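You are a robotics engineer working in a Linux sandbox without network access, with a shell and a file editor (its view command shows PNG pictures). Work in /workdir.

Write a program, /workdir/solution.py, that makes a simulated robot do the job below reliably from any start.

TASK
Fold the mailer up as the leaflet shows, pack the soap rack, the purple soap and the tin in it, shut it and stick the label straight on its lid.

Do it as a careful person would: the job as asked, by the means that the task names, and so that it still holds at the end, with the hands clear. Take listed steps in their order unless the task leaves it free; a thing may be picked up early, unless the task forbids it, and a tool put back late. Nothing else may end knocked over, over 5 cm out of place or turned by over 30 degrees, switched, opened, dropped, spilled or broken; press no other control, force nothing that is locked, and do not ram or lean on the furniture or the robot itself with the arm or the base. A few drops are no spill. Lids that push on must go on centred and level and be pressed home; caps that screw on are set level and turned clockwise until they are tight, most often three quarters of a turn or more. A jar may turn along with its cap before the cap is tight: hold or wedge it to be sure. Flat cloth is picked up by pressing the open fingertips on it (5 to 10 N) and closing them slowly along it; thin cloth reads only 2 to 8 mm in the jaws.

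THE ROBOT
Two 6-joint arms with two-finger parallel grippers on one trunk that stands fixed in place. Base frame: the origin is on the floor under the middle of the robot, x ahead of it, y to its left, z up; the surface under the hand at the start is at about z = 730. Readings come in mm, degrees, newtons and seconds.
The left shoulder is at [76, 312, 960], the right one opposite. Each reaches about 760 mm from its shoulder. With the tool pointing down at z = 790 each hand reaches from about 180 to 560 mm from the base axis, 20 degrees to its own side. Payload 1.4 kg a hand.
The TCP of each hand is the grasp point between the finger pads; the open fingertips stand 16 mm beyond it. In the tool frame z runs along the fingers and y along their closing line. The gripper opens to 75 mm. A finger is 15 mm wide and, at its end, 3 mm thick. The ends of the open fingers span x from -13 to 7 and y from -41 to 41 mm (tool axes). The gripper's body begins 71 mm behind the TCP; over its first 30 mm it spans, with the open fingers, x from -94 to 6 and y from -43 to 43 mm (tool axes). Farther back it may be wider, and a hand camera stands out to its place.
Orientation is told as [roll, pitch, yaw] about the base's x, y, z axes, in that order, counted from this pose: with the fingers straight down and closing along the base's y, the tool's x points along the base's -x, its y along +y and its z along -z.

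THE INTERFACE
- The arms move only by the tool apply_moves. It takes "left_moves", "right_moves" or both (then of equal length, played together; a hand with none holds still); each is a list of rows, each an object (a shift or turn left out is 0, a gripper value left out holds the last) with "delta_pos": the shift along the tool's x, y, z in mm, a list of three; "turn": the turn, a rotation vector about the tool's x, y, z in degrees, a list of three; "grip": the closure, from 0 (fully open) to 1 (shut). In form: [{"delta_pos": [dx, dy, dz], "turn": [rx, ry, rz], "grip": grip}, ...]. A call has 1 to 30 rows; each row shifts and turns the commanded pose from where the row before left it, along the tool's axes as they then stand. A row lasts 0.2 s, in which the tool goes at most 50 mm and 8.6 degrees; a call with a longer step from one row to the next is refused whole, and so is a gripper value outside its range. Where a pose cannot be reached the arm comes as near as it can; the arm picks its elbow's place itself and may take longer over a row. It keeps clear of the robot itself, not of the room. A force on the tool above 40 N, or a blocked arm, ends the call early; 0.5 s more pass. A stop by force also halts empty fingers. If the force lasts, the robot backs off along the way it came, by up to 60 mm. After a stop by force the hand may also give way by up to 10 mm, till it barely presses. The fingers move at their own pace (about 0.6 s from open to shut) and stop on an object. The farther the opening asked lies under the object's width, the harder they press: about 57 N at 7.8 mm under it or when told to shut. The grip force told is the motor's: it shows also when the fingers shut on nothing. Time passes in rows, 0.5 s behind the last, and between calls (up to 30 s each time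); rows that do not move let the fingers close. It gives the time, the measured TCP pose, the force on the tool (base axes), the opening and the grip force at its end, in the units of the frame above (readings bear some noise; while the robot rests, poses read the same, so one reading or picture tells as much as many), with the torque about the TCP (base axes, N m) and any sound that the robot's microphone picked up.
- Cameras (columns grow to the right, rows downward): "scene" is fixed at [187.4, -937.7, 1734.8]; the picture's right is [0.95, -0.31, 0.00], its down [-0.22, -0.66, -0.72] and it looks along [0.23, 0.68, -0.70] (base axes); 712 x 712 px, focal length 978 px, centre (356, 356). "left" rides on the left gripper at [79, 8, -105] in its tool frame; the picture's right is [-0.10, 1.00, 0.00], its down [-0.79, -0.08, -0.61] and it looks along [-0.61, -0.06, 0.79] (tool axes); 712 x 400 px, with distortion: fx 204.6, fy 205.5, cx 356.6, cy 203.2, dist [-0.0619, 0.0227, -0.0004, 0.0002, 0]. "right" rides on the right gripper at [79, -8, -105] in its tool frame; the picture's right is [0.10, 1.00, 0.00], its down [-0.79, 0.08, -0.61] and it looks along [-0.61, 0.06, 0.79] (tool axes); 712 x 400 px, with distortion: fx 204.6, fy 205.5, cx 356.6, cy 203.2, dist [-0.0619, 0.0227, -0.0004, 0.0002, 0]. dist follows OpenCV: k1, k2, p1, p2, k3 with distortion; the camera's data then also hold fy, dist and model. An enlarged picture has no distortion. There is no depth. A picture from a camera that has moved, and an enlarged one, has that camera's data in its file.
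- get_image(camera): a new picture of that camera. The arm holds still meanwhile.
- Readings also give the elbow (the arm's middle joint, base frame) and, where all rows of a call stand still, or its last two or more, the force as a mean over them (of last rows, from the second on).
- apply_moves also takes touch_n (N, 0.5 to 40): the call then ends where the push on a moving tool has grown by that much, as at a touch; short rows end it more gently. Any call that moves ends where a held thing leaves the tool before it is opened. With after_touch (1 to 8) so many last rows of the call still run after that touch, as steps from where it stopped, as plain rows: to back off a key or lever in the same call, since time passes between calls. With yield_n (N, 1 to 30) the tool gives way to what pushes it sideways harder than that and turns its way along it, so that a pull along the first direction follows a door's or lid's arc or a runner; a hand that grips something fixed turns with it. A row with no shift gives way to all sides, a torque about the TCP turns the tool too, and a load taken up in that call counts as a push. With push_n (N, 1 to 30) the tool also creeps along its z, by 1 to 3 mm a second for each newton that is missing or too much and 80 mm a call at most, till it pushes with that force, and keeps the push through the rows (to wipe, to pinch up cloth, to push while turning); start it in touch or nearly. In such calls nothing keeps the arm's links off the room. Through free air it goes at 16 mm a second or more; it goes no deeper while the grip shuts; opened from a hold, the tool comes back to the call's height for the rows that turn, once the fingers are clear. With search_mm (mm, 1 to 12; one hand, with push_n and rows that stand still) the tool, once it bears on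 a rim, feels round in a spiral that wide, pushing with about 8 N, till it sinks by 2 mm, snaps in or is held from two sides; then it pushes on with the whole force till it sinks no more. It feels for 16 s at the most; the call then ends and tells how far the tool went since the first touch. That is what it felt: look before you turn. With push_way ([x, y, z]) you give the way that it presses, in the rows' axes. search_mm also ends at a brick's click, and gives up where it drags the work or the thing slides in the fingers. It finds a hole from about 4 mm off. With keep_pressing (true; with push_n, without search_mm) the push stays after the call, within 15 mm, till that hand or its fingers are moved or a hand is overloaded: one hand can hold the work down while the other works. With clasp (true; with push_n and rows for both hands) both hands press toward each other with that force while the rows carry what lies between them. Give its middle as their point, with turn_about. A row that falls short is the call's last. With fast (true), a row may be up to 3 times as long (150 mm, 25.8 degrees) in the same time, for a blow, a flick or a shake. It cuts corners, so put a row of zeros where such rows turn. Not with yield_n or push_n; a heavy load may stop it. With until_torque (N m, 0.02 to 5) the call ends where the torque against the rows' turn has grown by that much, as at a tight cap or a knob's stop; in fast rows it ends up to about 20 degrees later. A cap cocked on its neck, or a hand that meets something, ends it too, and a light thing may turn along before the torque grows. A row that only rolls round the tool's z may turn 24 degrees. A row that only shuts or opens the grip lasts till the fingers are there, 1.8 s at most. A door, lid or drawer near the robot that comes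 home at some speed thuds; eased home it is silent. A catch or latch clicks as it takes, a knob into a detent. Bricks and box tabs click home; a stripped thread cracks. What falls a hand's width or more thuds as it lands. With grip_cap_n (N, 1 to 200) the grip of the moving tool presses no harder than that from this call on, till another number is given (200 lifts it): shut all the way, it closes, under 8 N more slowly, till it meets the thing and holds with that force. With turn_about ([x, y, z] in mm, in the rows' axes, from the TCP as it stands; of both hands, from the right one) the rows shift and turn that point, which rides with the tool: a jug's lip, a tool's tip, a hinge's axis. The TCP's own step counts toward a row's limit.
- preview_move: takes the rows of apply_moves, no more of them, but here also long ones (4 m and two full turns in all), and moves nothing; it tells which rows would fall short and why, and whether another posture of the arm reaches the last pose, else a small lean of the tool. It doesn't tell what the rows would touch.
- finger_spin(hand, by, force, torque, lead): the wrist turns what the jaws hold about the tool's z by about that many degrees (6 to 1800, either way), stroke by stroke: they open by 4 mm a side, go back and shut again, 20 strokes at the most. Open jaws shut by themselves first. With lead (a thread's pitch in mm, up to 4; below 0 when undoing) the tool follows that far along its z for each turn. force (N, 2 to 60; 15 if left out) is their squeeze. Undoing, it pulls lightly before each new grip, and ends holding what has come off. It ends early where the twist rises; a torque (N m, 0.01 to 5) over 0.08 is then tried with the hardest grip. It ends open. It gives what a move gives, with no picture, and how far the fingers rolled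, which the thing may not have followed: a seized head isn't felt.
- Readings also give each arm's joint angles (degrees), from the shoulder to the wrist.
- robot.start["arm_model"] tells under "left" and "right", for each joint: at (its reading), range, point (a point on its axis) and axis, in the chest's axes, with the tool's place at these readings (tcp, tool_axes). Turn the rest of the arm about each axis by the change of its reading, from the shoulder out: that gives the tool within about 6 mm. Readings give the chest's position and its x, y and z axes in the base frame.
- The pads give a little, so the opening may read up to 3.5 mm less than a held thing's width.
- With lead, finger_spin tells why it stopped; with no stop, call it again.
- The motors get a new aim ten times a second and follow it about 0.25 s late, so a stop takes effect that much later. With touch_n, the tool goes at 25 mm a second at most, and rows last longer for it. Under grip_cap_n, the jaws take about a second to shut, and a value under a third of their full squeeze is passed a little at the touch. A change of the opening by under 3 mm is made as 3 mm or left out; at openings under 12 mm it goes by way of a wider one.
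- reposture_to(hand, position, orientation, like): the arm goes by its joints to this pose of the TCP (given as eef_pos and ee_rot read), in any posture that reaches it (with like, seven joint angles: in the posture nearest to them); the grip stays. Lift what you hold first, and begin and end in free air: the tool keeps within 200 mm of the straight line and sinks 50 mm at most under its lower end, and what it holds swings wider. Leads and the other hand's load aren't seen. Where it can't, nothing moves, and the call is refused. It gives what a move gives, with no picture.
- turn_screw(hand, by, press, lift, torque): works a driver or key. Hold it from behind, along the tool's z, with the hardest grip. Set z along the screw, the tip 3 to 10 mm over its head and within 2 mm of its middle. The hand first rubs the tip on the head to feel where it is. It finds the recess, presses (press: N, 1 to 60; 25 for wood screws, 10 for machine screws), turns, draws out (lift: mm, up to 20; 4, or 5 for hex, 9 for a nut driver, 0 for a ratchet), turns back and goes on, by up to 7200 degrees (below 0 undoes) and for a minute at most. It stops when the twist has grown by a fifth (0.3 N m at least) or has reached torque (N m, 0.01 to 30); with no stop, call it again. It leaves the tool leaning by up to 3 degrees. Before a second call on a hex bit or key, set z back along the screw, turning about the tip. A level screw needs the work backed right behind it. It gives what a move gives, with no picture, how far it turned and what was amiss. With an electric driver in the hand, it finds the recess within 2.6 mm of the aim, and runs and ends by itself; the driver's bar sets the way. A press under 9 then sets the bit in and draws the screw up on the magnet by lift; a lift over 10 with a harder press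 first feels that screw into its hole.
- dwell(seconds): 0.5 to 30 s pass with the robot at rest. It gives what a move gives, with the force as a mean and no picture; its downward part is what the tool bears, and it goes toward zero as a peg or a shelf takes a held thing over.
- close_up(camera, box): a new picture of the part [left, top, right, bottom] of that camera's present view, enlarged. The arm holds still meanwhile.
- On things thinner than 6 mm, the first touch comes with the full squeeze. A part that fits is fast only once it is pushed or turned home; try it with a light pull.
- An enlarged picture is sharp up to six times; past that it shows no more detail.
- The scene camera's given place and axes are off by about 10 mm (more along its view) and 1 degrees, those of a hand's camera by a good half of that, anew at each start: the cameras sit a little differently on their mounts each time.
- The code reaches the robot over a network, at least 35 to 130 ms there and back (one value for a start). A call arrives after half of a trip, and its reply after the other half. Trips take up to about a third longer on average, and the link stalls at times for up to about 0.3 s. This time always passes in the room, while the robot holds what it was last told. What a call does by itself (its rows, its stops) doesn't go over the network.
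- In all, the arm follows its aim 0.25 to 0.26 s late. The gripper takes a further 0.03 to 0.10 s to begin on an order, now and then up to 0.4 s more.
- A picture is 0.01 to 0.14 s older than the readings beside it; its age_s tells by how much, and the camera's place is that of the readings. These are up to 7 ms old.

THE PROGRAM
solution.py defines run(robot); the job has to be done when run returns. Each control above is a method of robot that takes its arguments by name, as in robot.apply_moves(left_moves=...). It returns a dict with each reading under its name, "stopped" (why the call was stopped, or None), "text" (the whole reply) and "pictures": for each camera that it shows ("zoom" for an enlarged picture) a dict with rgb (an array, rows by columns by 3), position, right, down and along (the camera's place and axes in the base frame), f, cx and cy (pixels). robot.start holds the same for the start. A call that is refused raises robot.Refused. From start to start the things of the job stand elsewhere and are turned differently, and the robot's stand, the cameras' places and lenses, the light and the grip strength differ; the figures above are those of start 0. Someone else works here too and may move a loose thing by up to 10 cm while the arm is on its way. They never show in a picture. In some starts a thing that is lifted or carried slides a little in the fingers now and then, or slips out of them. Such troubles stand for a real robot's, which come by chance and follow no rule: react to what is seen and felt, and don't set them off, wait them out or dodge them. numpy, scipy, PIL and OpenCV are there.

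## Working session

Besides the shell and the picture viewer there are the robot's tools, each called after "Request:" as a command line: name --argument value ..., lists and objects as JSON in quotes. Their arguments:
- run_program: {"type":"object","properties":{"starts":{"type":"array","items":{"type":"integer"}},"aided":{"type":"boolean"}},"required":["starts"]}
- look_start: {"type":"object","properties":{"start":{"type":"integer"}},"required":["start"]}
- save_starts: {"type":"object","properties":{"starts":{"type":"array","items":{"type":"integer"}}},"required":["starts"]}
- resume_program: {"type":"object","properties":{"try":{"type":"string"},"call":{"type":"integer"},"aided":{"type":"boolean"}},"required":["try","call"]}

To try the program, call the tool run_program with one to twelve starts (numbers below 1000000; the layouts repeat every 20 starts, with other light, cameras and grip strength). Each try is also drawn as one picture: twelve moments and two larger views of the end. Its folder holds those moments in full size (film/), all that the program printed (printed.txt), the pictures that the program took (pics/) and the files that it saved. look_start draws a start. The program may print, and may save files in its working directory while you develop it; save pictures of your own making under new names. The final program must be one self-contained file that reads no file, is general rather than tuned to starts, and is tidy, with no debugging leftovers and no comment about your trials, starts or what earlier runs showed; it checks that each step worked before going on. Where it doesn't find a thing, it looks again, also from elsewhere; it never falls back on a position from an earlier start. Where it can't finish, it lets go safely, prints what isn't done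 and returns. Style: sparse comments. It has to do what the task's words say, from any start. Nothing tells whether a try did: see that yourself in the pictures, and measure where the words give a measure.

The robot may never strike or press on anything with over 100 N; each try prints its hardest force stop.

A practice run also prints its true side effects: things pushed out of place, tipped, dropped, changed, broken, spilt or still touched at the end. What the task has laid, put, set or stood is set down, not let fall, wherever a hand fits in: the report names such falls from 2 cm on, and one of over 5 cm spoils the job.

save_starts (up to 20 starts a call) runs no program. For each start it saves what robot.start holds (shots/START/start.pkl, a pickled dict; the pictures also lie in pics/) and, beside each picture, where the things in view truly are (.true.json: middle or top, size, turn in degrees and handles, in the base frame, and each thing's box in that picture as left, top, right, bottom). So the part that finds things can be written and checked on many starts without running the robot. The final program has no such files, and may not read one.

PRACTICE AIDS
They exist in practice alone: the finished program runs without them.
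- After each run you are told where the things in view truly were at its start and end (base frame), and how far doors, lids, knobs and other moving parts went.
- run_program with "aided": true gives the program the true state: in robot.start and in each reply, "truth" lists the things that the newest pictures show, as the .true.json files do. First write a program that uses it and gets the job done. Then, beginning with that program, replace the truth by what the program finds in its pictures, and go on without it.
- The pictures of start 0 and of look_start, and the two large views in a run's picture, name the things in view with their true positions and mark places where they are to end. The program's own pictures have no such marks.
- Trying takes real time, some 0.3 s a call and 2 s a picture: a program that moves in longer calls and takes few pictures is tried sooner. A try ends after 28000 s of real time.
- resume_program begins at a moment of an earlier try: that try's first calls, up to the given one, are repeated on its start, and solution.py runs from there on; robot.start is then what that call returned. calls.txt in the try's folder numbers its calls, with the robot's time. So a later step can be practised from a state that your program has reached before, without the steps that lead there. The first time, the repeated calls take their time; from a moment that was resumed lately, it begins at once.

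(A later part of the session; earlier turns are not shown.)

```bash
cd /workdir && f(){ grep -E "^$2\." runs/077_start$1/trace.txt | sed -E 's/^[0-9]+\.//; s/ [a-z_]+:/ :/; s/[LR][FB]E[0-9]+ //g; s/[LR][TI][0-9]+ //g; s/ w0.0//' ; }; echo 9; f 9 28; echo 13; f 13 28; echo 7; f 7 28 | tail -12
```

```text
9
452 :1192 390,40,-13 t0 TF71 L-30 RW93 l@[95 110 196] e[-3 -1 -1] w72.2 f[-8 0 -2]
453 :1194 395,23,-23 t0 TF77 L-31 RW92 l@[92 -2 194] e[-3 -2 0] w72.2 f[8 -1 0]
454 :1194 395,23,-23 t0 TF76 L-32 RW92 l@[96 0 194] e[1 0 0] w72.2 f[-3 0 1]
455 :1198 395,23,-23 t0 TF75 L-30 RW92 l@[82 2 171] e[-2 1 -12] w72.2 f[6 -1 -1]
456 :1198 395,23,-23 t0 TF75 L-30 RW92 l@[71 5 155] e[1 5 -10] w72.2 f[-8 1 -1]
457 :1198 395,23,-23 t0 TF75 L-33 RW92 l@[72 4 142] e[10 4 -3] w72.2 f[-9 1 2]
458 :1198 376,24,-19 t0 TF75 L-28 RW92 l@[55 1 143] e[5 1 -2] w47.4 f[9 -1 0]
459 :1198 353,25,-15 t0 TF71 L-28 RW92 l@[30 1 142] e[5 1 3] w43.3 f[8 0 2]
460 :1198 352,25,-15 t0 TF65 L-16 RW92 l@[12 2 137] e[2 2 10] w43.3 f[6 0 5]
461 :1198 358,20,-16 t0 TF45 LW86 L14 RW92 l@[-14 1 114] e[-12 1 2] w46.6 f[5 2 4]
462 :1198 364,15,-19 t0 TF39 LW88 L25 l@[-10 -3 108] e[-6 -3 8] w43.3 f[4 2 5]
463 :1198 368,12,-20 t0 TF37 LW88 L32 l@[-9 -5 103] e[-3 -4 10] w42.2 f[2 2 6]
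464 :1198 374,8,-21 t0 TF36 L39 l@[-5 -7 97] e[2 -6 12] w42.2 f[-1 3 11]
465 :1201 379,5,-21 t1 TF36 L39 l@[2 -8 97] e[13 -8 15] w41.8 f[-6 2 12]
466 :1201 379,5,-21 t5 TF36 L40 l@[8 -7 98] e[21 -6 20] w41.8 f[-6 1 13]
467 :1201 382,4,-22 t0 TF37 L37 l@[4 -2 88] e[25 -2 10] w52.5 f[-2 -2 9]
468 :1201 357,8,-16 t0 TF51 L40 l@[-28 1 82] e[4 1 5] w66.2 f[3 -2 8]
469 :1201 357,8,-16 t0 TF52 L45 l@[-27 1 75] e[7 1 4] w66.6 f[0 1 18]
470 :1201 357,8,-16 t0 TF51 L46 l@[-29 1 72] e[7 1 6] w67.0 f[-1 4 23]
472 :1203 350,10,-13 t0 TF59 LW87 L20 l@[-33 0 101] e[4 0 -45] w65.9 f[0 0 -1] STOP
473 :1203 348,9,-12 t0 TF59 LW87 L12 RW92 l@[-34 0 149] e[3 0 3] w65.9 f[-1 -1 -4] r@[5 -386 225] e[3 -2 5] f[-1 -2 1]
474 :774 478,140,78 t53 TF-7 LW88 L4 RW92 l@[-33 87 222] e[-3 -3 -3] w1.9 f[-1 1 -4]
477 :774 478,220,77 t52 LW88 L5 l@[-49 149 222] e[-4 -1 -3] w1.9 f[5 -1 1]
480 :774 485,100,77 t52 TF-5 LW88 L5 l@[-15 40 221] e[-5 0 -4] w1.9 f[-6 5 -5]
483 :1355 480,119,-82 t40 TF10 L8 l@[-12 41 224] e[3 0 3] w18.1 f[3 -1 2]
484 :1357 492,120,-83 t0 TF17 LW88 L11 l@[-30 43 264] e[1 2 1] w18.1 f[0 1 -3]
485 :1359 492,120,-83 t0 TF17 LW88 L11 l@[-31 43 264] e[0 2 1] w18.1 f[0 2 -3]
486 :1360 492,120,-83 t0 TF17 L11 l@[-165 255 220] e[0 0 0] f[4 -1 2]
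487 :1355 492,120,-83 t0 TF17 L11 r@[5 -386 225] e[0 0 0] w15.9 f[-2 0 -1]
488 :1357 492,120,-83 t0 TF17 L11 r@[4 -385 272] e[0 0 2] w15.9 f[-4 0 -4]
489 :1359 492,120,-83 t0 TF17 L11 r@[3 -385 271] e[-1 0 2] w15.9 f[-5 -1 -4]
490 :1360 492,120,-83 t0 TF17 L11 r@[2 -384 219] e[1 -1 -1] f[6 -2 2]
13
452 :1192 381,44,-14 t0 TF83 L-36 l@[115 112 193] e[-1 1 -2] w72.1 f[-10 1 -1]
453 :1194 381,44,-14 t0 TF83 L-36 l@[111 -2 192] e[-1 -2 -1] w72.1 f[10 -2 0]
454 :1194 381,44,-14 t0 TF83 L-36 l@[113 0 192] e[1 0 -1] w72.1 f[-1 0 -4]
455 :1198 381,44,-14 t0 TF97 L-34 l@[97 1 177] e[-1 1 -4] w72.1 f[7 -2 1]
456 :1198 381,44,-14 t0 TF109 L-20 l@[72 3 161] e[2 2 -5] w72.1 f[-7 2 0]
457 :1198 381,44,-14 t0 TF130 L-18 l@[60 5 135] e[-2 4 -10] w72.1 f[-9 2 1]
458 :1198 381,44,-14 t0 TF128 L-17 l@[49 3 139] e[0 3 -6] w47.3 f[8 -1 1]
459 :1198 381,44,-14 t0 TF121 L-2 l@[28 2 137] e[2 2 -2] w43.5 f[7 -2 1]
460 :1198 381,44,-14 t0 TF119 L10 l@[14 1 129] e[4 1 2] w43.5 f[8 -1 0]
461 :1198 380,44,-14 t0 TF118 L27 l@[0 2 115] e[0 2 3] w43.5 f[7 0 2]
462 :1198 380,45,-14 t0 TF124 L36 l@[-5 1 104] e[-1 1 4] w42.8 f[4 1 1]
463 :1198 380,45,-14 t0 TF128 L44 l@[-7 0 96] e[-1 0 4] w41.1 f[4 1 1]
464 :1198 380,45,-14 t0 TF129 L50 l@[-8 0 89] e[0 0 4] w41.1 f[1 2 5]
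465 :1201 380,44,-14 t0 TF134 L54 l@[-4 0 84] e[7 0 3] w41.1 f[-4 2 7]
466 :1201 380,44,-14 t0 TF136 L54 l@[-3 -1 84] e[11 -1 6] w41.1 f[-3 1 7]
467 :1201 381,44,-14 t0 TF125 L54 l@[-6 -1 83] e[16 -1 6] w50.3 f[-2 1 5]
468 :1201 367,47,-14 t0 TF110 L56 l@[-26 -2 81] e[6 -2 4] w66.6 f[6 -1 3]
469 :1201 363,48,-13 t0 L90 l@[-35 -1 67] e[-1 -1 -4] w66.3 f[2 -1 8]
470 :1201 363,48,-13 t0 L92 l@[-36 0 65] e[1 0 -1] w66.3 f[1 2 14]
472 :1203 363,48,-13 t0 L91 l@[-36 0 149] e[1 1 2] w66.3 f[0 -1 -4]
473 :774 363,48,-13 t0 L91 l@[-30 90 227] e[0 0 2] f[1 1 -3]
7
475 :1198 392,40,-16 t0 TF121 LW87 L28 l@[1 0 115] e[2 0 3] w43.3 f[6 0 1]
476 :1198 392,41,-16 t0 TF126 L38 l@[-4 0 104] e[0 0 5] w42.5 f[6 0 2]
477 :1198 391,41,-16 t0 TF128 L45 l@[-6 0 97] e[-1 0 4] w41.1 f[5 2 2]
478 :1198 390,41,-16 t0 TF132 L51 l@[-7 0 89] e[1 0 4] w41.8 f[3 1 4]
479 :1201 390,41,-16 t0 TF134 L52 l@[-6 0 86] e[6 0 5] w41.4 f[-5 2 7]
480 :1201 390,41,-16 t0 TF136 L57 l@[-6 -1 84] e[8 -1 7] w41.4 f[-4 1 8]
481 :1201 389,41,-16 t0 TF125 L57 l@[-9 -1 83] e[13 -1 6] w50.3 f[-4 1 7]
482 :1201 376,45,-16 t0 TF110 L58 l@[-28 -1 81] e[4 -1 4] w66.6 f[6 -1 3]
483 :1201 375,45,-16 t0 TF104 L72 l@[-31 -1 75] e[4 -1 3] w66.6 f[3 0 13]
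484 :1201 375,45,-16 t0 TF104 L72 l@[-32 -1 74] e[5 -1 7] w66.6 f[2 3 18]
486 :1203 373,46,-16 t0 TF111 L54 l@[-38 0 147] e[-1 0 0] w66.2 f[0 0 -4]
487 :774 373,46,-16 t0 TF111 L54 l@[-32 90 223] e[-2 0 -2] f[0 2 -4]
```

```bash
cd /workdir && f(){ grep -E "^$2\." runs/077_start$1/trace.txt | sed -E 's/^[0-9]+\.//; s/ [a-z_]+:/ :/; s/[LR][FB]E[0-9]+ //g; s/[LR][TIW][0-9]+ //g; s/ w0.0//' | grep -v ":135\|:136\|:774" ; }; echo 7; f 7 29; echo 10; f 10 29; echo 15; f 15 29; f 15 30 | head -12
```

```text
7
489 :1216 373,46,-16 t0 TF111 L54 l@[-29 1 146] e[-3 1 0] f[0 2 2]
490 :1217 377,44,-17 t0 TF110 L54 l@[-31 0 97] e[-5 0 -2] f[-2 0 2]
491 :1217 380,43,-17 t0 TF111 L53 l@[-27 1 97] e[-2 1 -1] f[3 -1 0]
492 :1217 381,42,-17 t0 TF111 L53 l@[-27 0 98] e[-1 0 -1] f[4 -2 -1]
493 :1219 388,40,-19 t0 TF110 L53 l@[-25 -1 78] e[1 -1 1] f[1 0 3]
494 :1219 388,40,-19 t0 TF110 L53 l@[-27 2 71] e[-2 2 -4] f[0 0 4]
495 :1219 388,40,-19 t0 TF110 L53 l@[-28 3 71] e[-2 2 -3] f[2 0 6]
496 :1219 388,40,-19 t0 TF110 L53 l@[-27 3 71] e[-1 3 -2] f[1 0 8]
497 :1219 388,40,-19 t0 TF110 L53 l@[-28 4 70] e[-2 4 0] f[0 -1 12]
499 :1221 388,40,-19 t0 TF110 L53 l@[-28 -1 144] e[-2 -1 -1] f[0 2 -3]
510 :1216 388,40,-19 t0 TF110 L53 l@[-10 -2 184] e[0 -2 -2] f[-7 4 -2]
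511 :1217 388,40,-19 t0 TF110 L53 l@[-14 -1 133] e[-4 -1 -5] f[1 0 2]
512 :1217 388,40,-19 t0 TF110 L53 l@[-9 1 138] e[1 1 1] f[-1 -1 -3]
513 :1219 388,40,-19 t0 TF110 L53 l@[-7 2 121] e[3 2 5] f[0 -1 3]
514 :1219 388,40,-19 t0 TF108 L62 l@[-15 2 105] e[2 2 0] f[0 0 4]
515 :1219 388,40,-19 t0 TF102 L74 l@[-21 2 90] e[1 2 -4] f[-1 0 5]
516 :1219 388,40,-19 t0 TF93 L86 l@[-25 2 75] e[0 2 -7] f[0 0 4]
517 :1219 388,40,-19 t0 L92 l@[-26 3 68] e[0 3 -2] f[2 1 10]
519 :1221 388,40,-19 t0 L91 l@[-30 1 144] e[-3 1 -2] f[-1 0 -4]
10
469 :1216 382,48,-12 t0 TF111 L53 l@[-26 1 147] e[0 1 0] f[0 1 1]
470 :1217 393,44,-13 t0 TF105 L69 l@[-27 -1 101] e[-1 -1 2] f[1 1 4]
471 :1217 394,44,-13 t0 TF105 L70 l@[-27 0 100] e[-1 0 1] f[3 -1 3]
472 :1217 394,44,-13 t0 TF104 L71 l@[-27 0 98] e[-1 0 0] f[5 -1 1]
473 :1219 399,42,-13 t0 TF95 L84 l@[-24 1 78] e[1 1 1] f[0 0 5]
474 :1219 399,42,-13 t0 L89 l@[-25 2 71] e[0 2 -4] f[-1 0 4]
475 :1219 399,42,-13 t0 L89 l@[-26 2 70] e[0 2 -4] f[-1 0 5]
476 :1219 399,42,-13 t0 L89 l@[-26 2 70] e[0 2 -2] f[2 0 10]
477 :1219 399,42,-13 t0 L89 l@[-27 2 69] e[-1 2 -1] f[0 0 13]
479 :1221 402,42,-13 t0 TF101 L77 l@[-24 -1 145] e[2 -1 0] f[0 1 -4]
490 :1216 402,42,-13 t0 TF101 L77 l@[-20 0 160] e[3 0 1] f[-7 4 -1]
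491 :1217 402,42,-13 t0 TF101 L77 l@[-23 0 110] e[1 0 -1] f[1 0 2]
492 :1219 402,42,-13 t0 TF101 L77 l@[-21 -1 90] e[3 -1 1] f[0 1 2]
493 :1219 402,42,-13 t0 TF98 L81 l@[-24 1 82] e[0 1 -3] f[0 -1 4]
494 :1219 402,42,-13 t0 L88 l@[-26 2 74] e[0 2 -6] f[0 -1 4]
495 :1219 401,42,-13 t0 L92 l@[-27 3 68] e[-1 3 -7] f[0 0 4]
496 :1219 401,42,-13 t0 L92 l@[-27 4 68] e[-1 3 -3] f[1 0 12]
498 :1221 402,42,-13 t0 TF101 L77 l@[-23 0 145] e[3 0 0] f[0 0 -3]
509 :1216 402,42,-13 t0 TF101 L77 l@[-23 1 159] e[1 1 1] f[-6 3 -1]
510 :1217 402,42,-13 t0 TF101 L77 l@[-25 2 108] e[-1 2 -2] f[2 0 2]
511 :1217 402,42,-13 t0 TF101 L77 l@[-20 0 111] e[4 0 1] f[-2 1 -3]
512 :1217 402,42,-13 t0 TF101 L77 l@[-25 1 111] e[-1 1 1] f[6 -2 0]
513 :1219 402,42,-13 t0 TF101 L77 l@[-23 0 88] e[1 0 0] f[0 1 3]
514 :1219 402,42,-13 t0 TF97 L82 l@[-24 0 81] e[1 0 -3] f[0 1 4]
515 :1219 401,42,-13 t0 TF93 L87 l@[-25 2 74] e[0 2 -5] f[1 -1 4]
516 :1219 401,42,-13 t0 L92 l@[-26 3 68] e[0 3 -7] f[1 -2 5]
517 :1219 401,42,-13 t0 L92 l@[-26 4 67] e[0 3 -3] f[2 0 13]
519 :1221 401,42,-13 t0 TF101 L77 l@[-24 1 146] e[2 1 1] f[0 0 -3]
530 :1216 401,42,-13 t0 TF101 L77 l@[-24 -1 159] e[0 -1 1] f[-7 3 -1]
531 :1217 401,42,-13 t0 TF101 L77 l@[-27 0 109] e[-2 0 -1] f[0 0 3]
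532 :1217 401,42,-13 t0 TF101 L77 l@[-24 0 109] e[0 0 0] f[-3 0 0]
533 :1219 401,42,-13 t0 TF101 L77 l@[-21 -1 90] e[3 -1 2] f[1 0 4]
534 :1219 401,43,-13 t0 TF98 L80 l@[-23 0 82] e[2 0 -1] f[0 0 5]
535 :1219 401,42,-13 t0 TF92 L87 l@[-24 1 74] e[1 1 -5] f[1 -1 4]
536 :1219 401,43,-13 t0 L92 l@[-25 3 68] e[0 3 -7] f[1 -1 6]
537 :1219 401,43,-13 t0 L92 l@[-26 3 68] e[0 3 -3] f[1 -1 10]
539 :1221 401,43,-13 t0 L91 l@[-24 -1 146] e[2 -1 0] f[0 0 -3]
15
472 :1216 375,38,-16 t0 TF109 L62 l@[-29 3 144] e[-3 2 -3] f[-1 1 2]
473 :1217 378,36,-16 t0 TF104 L72 l@[-31 1 97] e[-5 1 -1] f[-1 1 4]
474 :1217 378,36,-16 t0 TF106 L70 l@[-23 0 99] e[2 0 0] f[-4 4 0]
475 :1217 378,36,-16 t0 TF106 L69 l@[-22 0 100] e[4 0 1] f[-1 2 0]
476 :1219 378,36,-16 t0 TF95 L84 l@[-26 0 79] e[-1 0 2] f[1 0 5]
477 :1219 378,36,-16 t0 L90 l@[-27 0 72] e[-1 0 -3] f[2 0 4]
478 :1219 378,36,-16 t0 L92 l@[-29 2 69] e[-3 1 -5] f[3 0 6]
479 :1219 378,36,-16 t0 L92 l@[-29 3 68] e[-3 3 -4] f[1 -1 7]
480 :1219 378,36,-16 t0 L92 l@[-29 2 68] e[-3 2 -3] f[2 0 11]
482 :1221 378,36,-16 t0 L91 l@[-27 1 144] e[-1 1 -2] f[0 1 -3]
485 :1234 378,36,-16 t0 L91 l@[-157 250 219] e[-2 -1 -1] f[6 0 1] lab[190. -389. 76.] y16 t0
486 :801 378,36,-16 t0 L91 r@[162 -405 221] e[3 0 1] w75.0 f[-8 2 -3] lab[190. -389. 76.] y16 t0
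489 :1242 378,36,-16 t0 L91 r@[134 -415 113] e[-2 -2 -2] w31.8 f[3 -1 -3] lab[190. -389. 76.] y16 t0
490 :1243 378,36,-16 t0 L91 r@[134 -415 73] e[-5 -2 -2] w31.8 f[0 0 5] lab[190. -389. 76.] y16 t0
491 :1243 378,36,-16 t0 L91 r@[147 -411 80] e[7 2 4] w31.8 f[-3 1 1] lab[190. -389. 76.] y16 t0
492 :1243 378,36,-16 t0 L91 r@[132 -413 71] e[-8 0 -4] w31.8 f[1 -1 -1] lab[190. -389. 76.] y16 t0
493 :1244 378,36,-16 t0 L91 r@[170 -407 80] e[7 -1 4] w31.8 f[-5 -2 4] lab[190. -389. 76.] y16 t0
494 :1244 378,36,-16 t0 L91 r@[160 -406 73] e[-2 0 -2] w31.8 f[2 -1 -2] lab[190. -389. 76.] y16 t0
495 :1244 378,36,-16 t0 L91 r@[165 -404 75] e[3 1 0] w31.8 f[-1 -2 -3] lab[190. -389. 76.] y16 t0
496 :1245 378,36,-16 t0 L91 r@[167 -405 86] e[4 1 10] w0.1 f[-1 0 4] lab[190. -389. 81.] y16 t8 STOP
505 :1234 378,36,-16 t0 L91 l@[-152 253 219] e[2 2 -1] f[4 -1 2] lab[190. -389. 75.] y16 t1
506 :801 378,36,-16 t0 L91 r@[161 -405 216] e[3 -1 -4] w74.7 f[-8 2 -3] lab[190. -389. 75.] y16 t1
```

```bash
cd /workdir && cat build.sh && wc -l src/* && cat src/a_core.py
```

```text
#!/bin/bash
# ./build.sh final | ./build.sh dev LAST RETRY [rundir step last]...
cd /workdir
if [ "$1" = final ]; then cat src/a_core.py src/b_vision.py src/c_job.py > solution.py; exit; fi
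cat src/a_core.py src/b_vision.py src/c_job.py src/z_hook.py $EXTRA > solution.py
python3 - "$@" >> solution.py <<'P'
import sys,pickle,base64
a=sys.argv; r=[]
for k in range(4,len(a),3):
    d=pickle.load(open('runs/%s/log.pkl'%a[k],'rb'))[1][int(a[k+1])]; r.append((int(a[k+1]),int(a[k+2]),d)); print('resume',a[k],'call',d['n'],file=sys.stderr)
import os; print('LAST, RETRY, RESUME = %s, %s, %r'%(a[2],a[3],r and base64.b64encode(pickle.dumps(r)).decode())); print('TRACE = [%s]'%os.environ.get('TRACE',''))
P
  408 src/a_core.py
  237 src/b_vision.py
  769 src/c_job.py
  100 src/z_hook.py
 1514 total
"""Folds a roll-end mailer, packs it, shuts it and labels it. Units: mm, degrees, newtons.

The mailer's frame has X toward the lid, Y to the left and its origin on the table under the middle of the base.
"""
from collections import Counter
from contextlib import suppress
from functools import partial
from typing import NamedTuple

import cv2
import numpy as np
from scipy.ndimage import map_coordinates
from scipy.optimize import least_squares
from scipy.spatial.transform import Rotation

TABLE = 730.0
TRIM = 12.0
SIDE = {'left': 1, 'right': -1}
OTHER = {'left': 'right', 'right': 'left'}
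DOWN = np.diag([-1.0, 1.0, -1.0])
ZERO = np.zeros(3)


class Setback(Exception):
    """A step went wrong and may be tried again."""


class Unfinished(Exception):
    """The job cannot go on."""


def rot(*vector):
    return cv2.Rodrigues(np.radians(np.array(vector, float)))[0]


def rotvec(R):
    return Rotation.from_matrix(R).as_rotvec(degrees=True)


def yaw_of(R):
    return np.degrees(np.arctan2(R[1, 0] - R[0, 1], R[0, 0] + R[1, 1]))


def up(z):
    return np.array([0.0, 0.0, z])


def tool(yaw=0, lean=0, toward=0):
    """Fingers down, turned by yaw, then leaned so that they point toward the given heading."""
    a = np.radians(toward)
    return rot(lean * np.sin(a), -lean * np.cos(a), 0) @ rot(0, 0, yaw) @ DOWN


class Aim(NamedTuple):
    """A TCP pose, with the jaws' opening and the force to exert there."""
    p: np.ndarray
    R: np.ndarray
    jaws: float = 0.0
    push: np.ndarray = ZERO

    @property
    def tip(self):
        return self.p + 16 * self.R[:, 2]

    def moved(self, shift):
        return self._replace(p=self.p + shift, push=ZERO)

    def back(self, distance):
        return self.moved(-distance * self.R[:, 2])

    def opened(self, jaws):
        return self._replace(jaws=jaws)

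    def pushing(self, force):
        return self._replace(push=np.array(force, float))

    def turned(self, M, about):
        return Aim(about + M @ (self.p - about), M @ self.R, self.jaws)


def tip_at(point, R, jaws=0.0):
    return Aim(np.array(point, float) - 16 * R[:, 2], R, jaws)


# ---------------------------------------------------------------- arms

LIMITS = np.array([[-148, 173], [-88, 118], [2, 175], [-88, 88], [2, 178], [-118, 118]], float)
UPPER, FORE, KINK, WRIST = 264.0, np.hypot(245, 60), np.degrees(np.arctan2(60, 245)), 74.1
HAND = np.array([44.0, 0.0, 166.2])
STIFFNESS = np.array([80, 80, 80, 10, 10, 10.0])  # N m per radian
FLEX = np.array([0, 0.06, 0.12, 0.6, 0.4, 0])     # degrees per N m that the motors don't read
DROOP = np.array([0, 0.013, 0.1, 0, 0.7, 0])      # degrees per N m that the motors fall short


def chain(hand, q):
    """TCP place and axes, and each joint's point and axis."""
    s = SIDE[hand]
    p, R, joints = np.array([60.0, 300 * s, 960]), np.eye(3), []
    links = [((0, 0, 0), (0, 0, -s), q[0]), ((20, 0, 0), (0, 1, 0), q[1]), ((0, 0, UPPER), (0, 1, 0), q[2]),
             ((-60, 0, 245), (0, 1, 0), q[3]), ((0, 0, WRIST), (-s, 0, 0), q[4] - 90), ((0, 0, 0), (0, 0, -s), q[5])]
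    for shift, axis, angle in links:
        p = p + R @ shift
        joints.append((p, R @ axis))
        R = R @ rot(*np.multiply(axis, angle))
    return p + R @ HAND, R, joints


def forward(hand, q):
    return Aim(*chain(hand, q)[:2])


def inverse(hand, aim):
    """Joint angles for a pose, and how far they are from their limits."""
    s = SIDE[hand]
    w = aim.p - aim.R @ HAND - [60, 300 * s, 960]
    azimuth = np.degrees(np.arctan2(w[1], w[0]))
    M = rot(0, 0, -azimuth) @ aim.R
    pitch = np.degrees(np.arctan2(M[0, 2], M[2, 2])) % 360
    sway = np.degrees(np.arcsin(np.clip(-M[1, 2], -1, 1)))
    spin = yaw_of((rot(0, pitch, 0) @ rot(sway, 0, 0)).T @ M)
    r = np.hypot(w[0], w[1]) - 20 - WRIST * np.sin(np.radians(pitch))
    z = w[2] - WRIST * np.cos(np.radians(pitch))
    bend = np.arccos(np.clip((r * r + z * z - UPPER ** 2 - FORE ** 2) / (2 * UPPER * FORE), -1, 1))
    shoulder = np.degrees(np.arctan2(r, z) - np.arctan2(FORE * np.sin(bend), UPPER + FORE * np.cos(bend)))
    elbow = np.degrees(bend) + KINK
    q = np.array([-s * azimuth, shoulder, elbow, pitch - shoulder - elbow, 90 - s * sway, -s * spin])
    return q, min((q - LIMITS[:, 0]).min(), (LIMITS[:, 1] - q).min(), UPPER + FORE - np.hypot(r, z))


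def torques(hand, q, push=ZERO):
    """Joint torques from the arm's weight, and those that a push with the fingertips takes."""
    p, R, joints = chain(hand, q)
    o, axes = (np.array(x) for x in zip(*joints))
    masses = [(1.24, (o[1] + o[2]) / 2), (0.85, (o[2] + o[3]) / 2), (0.46, 0.3 * o[3] + 0.7 * o[4]),
              (0.35, o[4] + 20 * R[:, 2]), (0.55, p + R @ [-40, 0, -95])]

    def moment(point, force):
        return (np.cross(point - o, force) * axes).sum(1) / 1000

    weight = sum(moment(c, up(-9.81 * m)) * (np.arange(6) <= k + 1) for k, (m, c) in enumerate(masses))
    return weight, moment(p + 16 * R[:, 2], push)


class Arm:
    """Turns true poses into commands, allowing for joint offsets, sag, friction and softness."""

    def __init__(self, hand, reply):
        self.hand = hand
        self.errors = np.zeros(12)  # joint offsets, then shift and turn of the camera's mount
        self.update(reply)
        self.command, self.goal = self.read, self.pose.opened(self.width)
        self.relax()

    def update(self, reply):
        R = Rotation.from_euler('xyz', reply[self.hand + '_ee_rot'], degrees=True).as_matrix() @ DOWN
        self.read = Aim(np.array(reply[self.hand + '_eef_pos'], float), R)
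        self.q = inverse(self.hand, self.read)[0]
        self.flexed = self.q + FLEX * torques(self.hand, self.q)[0]
        self.width = reply[self.hand + '_width']

    def relax(self):
        self.goal = self.pose.opened(self.goal.jaws)
        self.last_q, self.bias, self.drive = self.q, np.zeros(6), np.zeros(6)

    @property
    def pose(self):
        return forward(self.hand, self.flexed + self.errors[:6])

    @property
    def miss(self):
        pose = self.pose
        return max(np.linalg.norm(pose.p - self.goal.p), np.linalg.norm(rotvec(pose.R @ self.goal.R.T)))

    def motors(self, aim):
        q = inverse(self.hand, aim)[0]
        return q - self.errors[:6] - FLEX * torques(self.hand, q)[0]

    def correct(self, gain):
        cap = np.array([4, 4, 3, 12, 12, 8.0])
        self.bias = np.clip(self.bias + gain * (self.motors(self.goal) - self.q), -cap, cap)

    def path(self, aims, step, turn, by_joints):
        def rows_between(a, b):
            return max(np.linalg.norm(b.p - a.p) / step, np.linalg.norm(rotvec(a.R.T @ b.R)) / turn)

        out = []
        for a, b in zip([self.goal, *aims], aims):
            if by_joints:
                q0, q1 = inverse(self.hand, a)[0], inverse(self.hand, b)[0]
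                poses = [forward(self.hand, q) for q in np.linspace(q0, q1, 21)]
                n = 1 + int(20 * max(map(rows_between, poses, poses[1:])))
                out += [forward(self.hand, q).opened(b.jaws) for q in np.linspace(q0, q1, n + 1)[1:]]
            else:
                n = max(1, int(np.ceil(max(rows_between(a, b), np.linalg.norm(b.push - a.push) / 4) - 1e-6)))
                v = rotvec(a.R.T @ b.R)
                out += [Aim(a.p + (b.p - a.p) * t, a.R @ rot(*v * t), b.jaws, a.push + (b.push - a.push) * t)
                        for t in np.arange(1, n + 1) / n]
        if min(inverse(self.hand, aim)[1] for aim in out) < -12:
            raise Setback(f'out of the {self.hand} arm\'s reach')
        return out

    def row(self, aim):
        q = self.motors(aim)
        weight, load = torques(self.hand, q, aim.push)
        q = q + np.degrees(load / STIFFNESS) + self.bias
        self.drive = np.clip(self.drive + (q - self.last_q) / 0.06, -1, 1)
        self.last_q, self.goal = q, aim
        friction = np.array([0.25, 0.155 * abs(weight[1]), 0.95, 0.95, 0.75, 0.77])
        q = np.clip(q + self.drive * friction - DROOP * weight, LIMITS[:, 0] + 0.3, LIMITS[:, 1] - 0.3)
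        q[2] = max(q[2], KINK + 5)
        old, new = self.command, forward(self.hand, q)
        shift, turn = old.R.T @ (new.p - old.p), rotvec(old.R.T @ new.R)
        scale = 1 / max(1, np.linalg.norm(shift) / 49, np.linalg.norm(turn) / 8.5)
        shift, turn = shift * scale, turn * scale
        self.command = Aim(old.p + old.R @ shift, old.R @ rot(*turn))
        return {'delta_pos': shift.tolist(), 'turn': turn.tolist(), 'grip': float(np.clip(1 - aim.jaws / 75, 0, 1))}


class Rig:
    """Both arms, moved together."""

    def __init__(self, robot):
        self.robot = robot
        self.arms = {hand: Arm(hand, robot.start) for hand in SIDE}
        self.clicks = 0

    def note(self, reply):
        for arm in self.arms.values():
            arm.update(reply)
        self.clicks += 'click' in reply['text']
        return reply

    def wait(self, seconds):
        self.note(self.robot.dwell(seconds=seconds))

    def anchor(self, arm, pose):
        """Rows are relative; this sets the commanded pose outright."""
        angles = Rotation.from_matrix(pose.R @ DOWN).as_euler('xyz', degrees=True)
        self.note(self.robot.reposture_to(hand=arm.hand, position=pose.p.tolist(), orientation=angles.tolist(),
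                                          like=np.insert(arm.q, 2, 0).tolist()))
        arm.command = pose

    def play(self, part, options):
        """One call. Tells why it ended early, if it did."""
        rows = {hand + '_moves': [self.arms[hand].row(aim) for aim in aims] for hand, aims in part.items()}
        reply = self.note(self.robot.apply_moves(**rows, **options))
        if reply['stopped']:
            for arm in self.arms.values():
                arm.command = arm.read
        elif 'out of reach' in reply['text']:
            for hand in part:
                self.anchor(self.arms[hand], self.arms[hand].read)
            return 'the pose is out of reach'
        return reply['stopped']

    def move(self, hand, *aims, **how):
        self.go({hand: aims}, **how)

    def go(self, ways, step=25, turn=6, hold=1, gain=None, settle=0, chunk=30, by_joints=False, **options):
        """Play the aims. With a gain, what each call of `chunk` rows misses is made up in the next."""
        paths = {hand: self.arms[hand].path(aims, step, turn, by_joints) for hand, aims in ways.items()}
        arms = [self.arms[hand] for hand in ways]
        if gain is None:
            for arm in arms:
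                arm.bias = np.zeros(6)
        n = max(map(len, paths.values())) + hold
        paths = {hand: path + path[-1:] * (n - len(path)) for hand, path in paths.items()}
        i = stops = 0
        while i < n + settle:
            part = {hand: path[i:i + chunk] or path[-1:] for hand, path in paths.items()}
            why = self.play(part, options)
            if why:
                stops += 1
                if stops > 3 or not ('held' in why or 'reach' in why):
                    for arm in self.arms.values():
                        arm.relax()
                    raise Setback(why)
                if i < n:
                    i += int(np.argmin(sum(np.linalg.norm([aim.p for aim in aims] - self.arms[hand].pose.p, axis=1)
                                           for hand, aims in part.items())))
                for hand, arm in self.arms.items():
                    paths.setdefault(hand, [arm.goal] * n)
                continue
            i = min(i + chunk, n) if i < n else i + 1
            if gain is None:
                continue
            if i >= n and all(arm.miss < 1.5 for arm in arms):
                break
            for arm in arms:
                arm.correct(gain)

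    def swing(self, aims, hold=1):
        """Through free air, by the joints."""
        self.go({hand: [aim] for hand, aim in aims.items()}, by_joints=True, step=35, turn=8, hold=hold)
        for hand in aims:
            arm = self.arms[hand]
            if arm.miss > 8 or np.abs(arm.q - arm.motors(arm.goal)).max() > 2.5:
                self.anchor(arm, arm.command)


EXACT = dict(gain=0.8, settle=2)


# ---------------------------------------------------------------- the mailer

class Panel(NamedTuple):
    parent: str
    hinge: tuple
    axis: tuple
    shape: list
    thick: float = 2.8


def mailer_panels():
    def mirrored(half):
        return half + [(x, -y) for x, y in half[::-1]]

    panels = {
        'base': Panel('', (), (), mirrored([(-45.5, 83.2), (45.5, 83.2)])),
        'front': Panel('base', (-45.5, 0), (0, 1), mirrored([(-114.3, 80), (-45.5, 80)])),
        'back': Panel('base', (45.5, 0), (0, -1), mirrored([(45.5, 80), (114.5, 80)])),
        'lid': Panel('back', (114.5, 0), (0, -1), mirrored([(114.5, 72), (202.5, 72)])),
        'flap': Panel('lid', (202.5, 0), (0, -1),
                      mirrored([(202.5, 67.3), (244, 67.3), (252, 65.6), (259, 61), (264, 54), (265.7, 45.3)]))}
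    ear = [(49.3, 80), (49.3, 116.5), (53.5, 120.8), (97, 120.8), (112, 95), (112.6, 80)]
    inner = [(-42.8, 159), (-40, 225), (-10, 225), (-8, 228.5), (8, 228.5), (10, 225), (40, 225), (42.8, 159)]
    wing = [(117.7, 72), (119, 84), (122.3, 93), (127, 102), (138.6, 116.5), (154.5, 131.3), (175, 131.3), (195.5, 72)]
    for side, s in SIDE.items():
        for name, parent, shape in (
                ('front ear', 'front', [(-x, y) for x, y in ear]), ('back ear', 'back', ear), ('wing', 'lid', wing),
                ('outer', 'base', [(-47, 83.2), (-47, 152.3), (47, 152.3), (47, 83.2)]),
                ('top', side + ' outer', [(-42.8, 152.3), (-42.8, 159), (42.8, 159), (42.8, 152.3)]),
                ('inner', side + ' top', inner)):
            panels[f'{side} {name}'] = Panel(parent, (0, s * shape[0][1]), (s, 0), [(x, s * y) for x, y in shape])
    return panels


MAILER = mailer_panels()
POSE = ('x', 'y', 'z', 'roll', 'pitch', 'yaw')


def placing(state):
    x, y, z, roll, pitch, yaw = (state.get(key, 0) for key in POSE)
    return rot(0, 0, yaw) @ rot(0, pitch, 0) @ rot(roll, 0, 0), np.array([x, y, z], float)


def frames(state, panels=MAILER):
    """Axes and origin of each panel's mid-plane; the state holds the pose and the angle of each crease."""
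    R, p = placing(state)
    out = {}
    for name, panel in panels.items():
        if panel.parent:
            Rp, pp = out[panel.parent]
            M, hinge = rot(*np.multiply([*panel.axis, 0], state.get(name, 0))), np.array([*panel.hinge, 0.0])
            out[name] = Rp @ M, pp + Rp @ (hinge - M @ hinge)
        else:
            out[name] = R, p + R[:, 2] * panel.thick / 2
    return out


def on(frame, x, y, z=0):
    return frame[1] + frame[0] @ [x, y, z]


def inside(points, shape):
    a = np.array(shape, float)
    b = np.roll(a, -1, 0)
    x, y = points[:, :1], points[:, 1:2]
    rise = np.where(a[:, 1] == b[:, 1], 1e-9, b[:, 1] - a[:, 1])
    return (((a[:, 1] > y) != (b[:, 1] > y)) & (x < a[:, 0] + (y - a[:, 1]) * (b[:, 0] - a[:, 0]) / rise)).sum(1) % 2 == 1


def finger_cloud():
    """Points on the shut fingers, in tool axes, from the fingertip."""
    z, edge, half = np.array([(-66, -95, 27), (-51, -95, 25), (-44, -70, 21.5), (-31, -50, 15.5), (-22, -41, 12),
                              (-12, -31, 8), (5, -14.5, 4.5), (15.5, -4, 2.2)]).T
    return np.array([(x, s * np.interp(h, z, half), h - 16) for h in np.arange(15.5, -66, -1.5) for s in (-1, 1)
                     for x in np.linspace(np.interp(h, z, edge), 7.5, 6)])


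FINGERS = finger_cloud()


def pinch(F, name, x, y, heading, flip):
    """Holds a panel by its faces at (x, y), the fingers pointing along `heading` in the flat blank."""
    along, normal = rot(0, 0, heading)[:, 0], up(flip)
    return Aim(on(F[name], x, y), F[name][0] @ np.c_[np.cross(normal, along), normal, along])


def behind(F, name, x, y, R, whole):
    """The shut fingers, their tip over (x, y), just touching a panel's outer face: with their ends, or whole."""
    Q = FINGERS @ R.T @ F[name][0] + [x, y, 0]
    touching = inside(Q, MAILER[name].shape) if whole else FINGERS[:, 2] > -8
    return tip_at(on(F[name], x, y, -1.4 - Q[touching, 2].max(initial=0)), R)


def bent_by(F, name, points):
    """By how much the points turn an ear or wing on from where it stands; None if they miss it."""
    panel = MAILER[name]
    s, y0 = panel.axis[0], panel.hinge[1]
    Q = (points - F[name][1]) @ F[name][0]
    out = s * (Q[:, 1] - y0)
    r = np.hypot(out, Q[:, 2])
    angle = np.degrees(np.arctan2(Q[:, 2], out) + 1.4 / r)
    hit = inside(np.c_[Q[:, 0], y0 + s * r], panel.shape) & (np.abs(angle) < 70) & (r > 8)
    return angle[hit].max() if hit.any() else None
```

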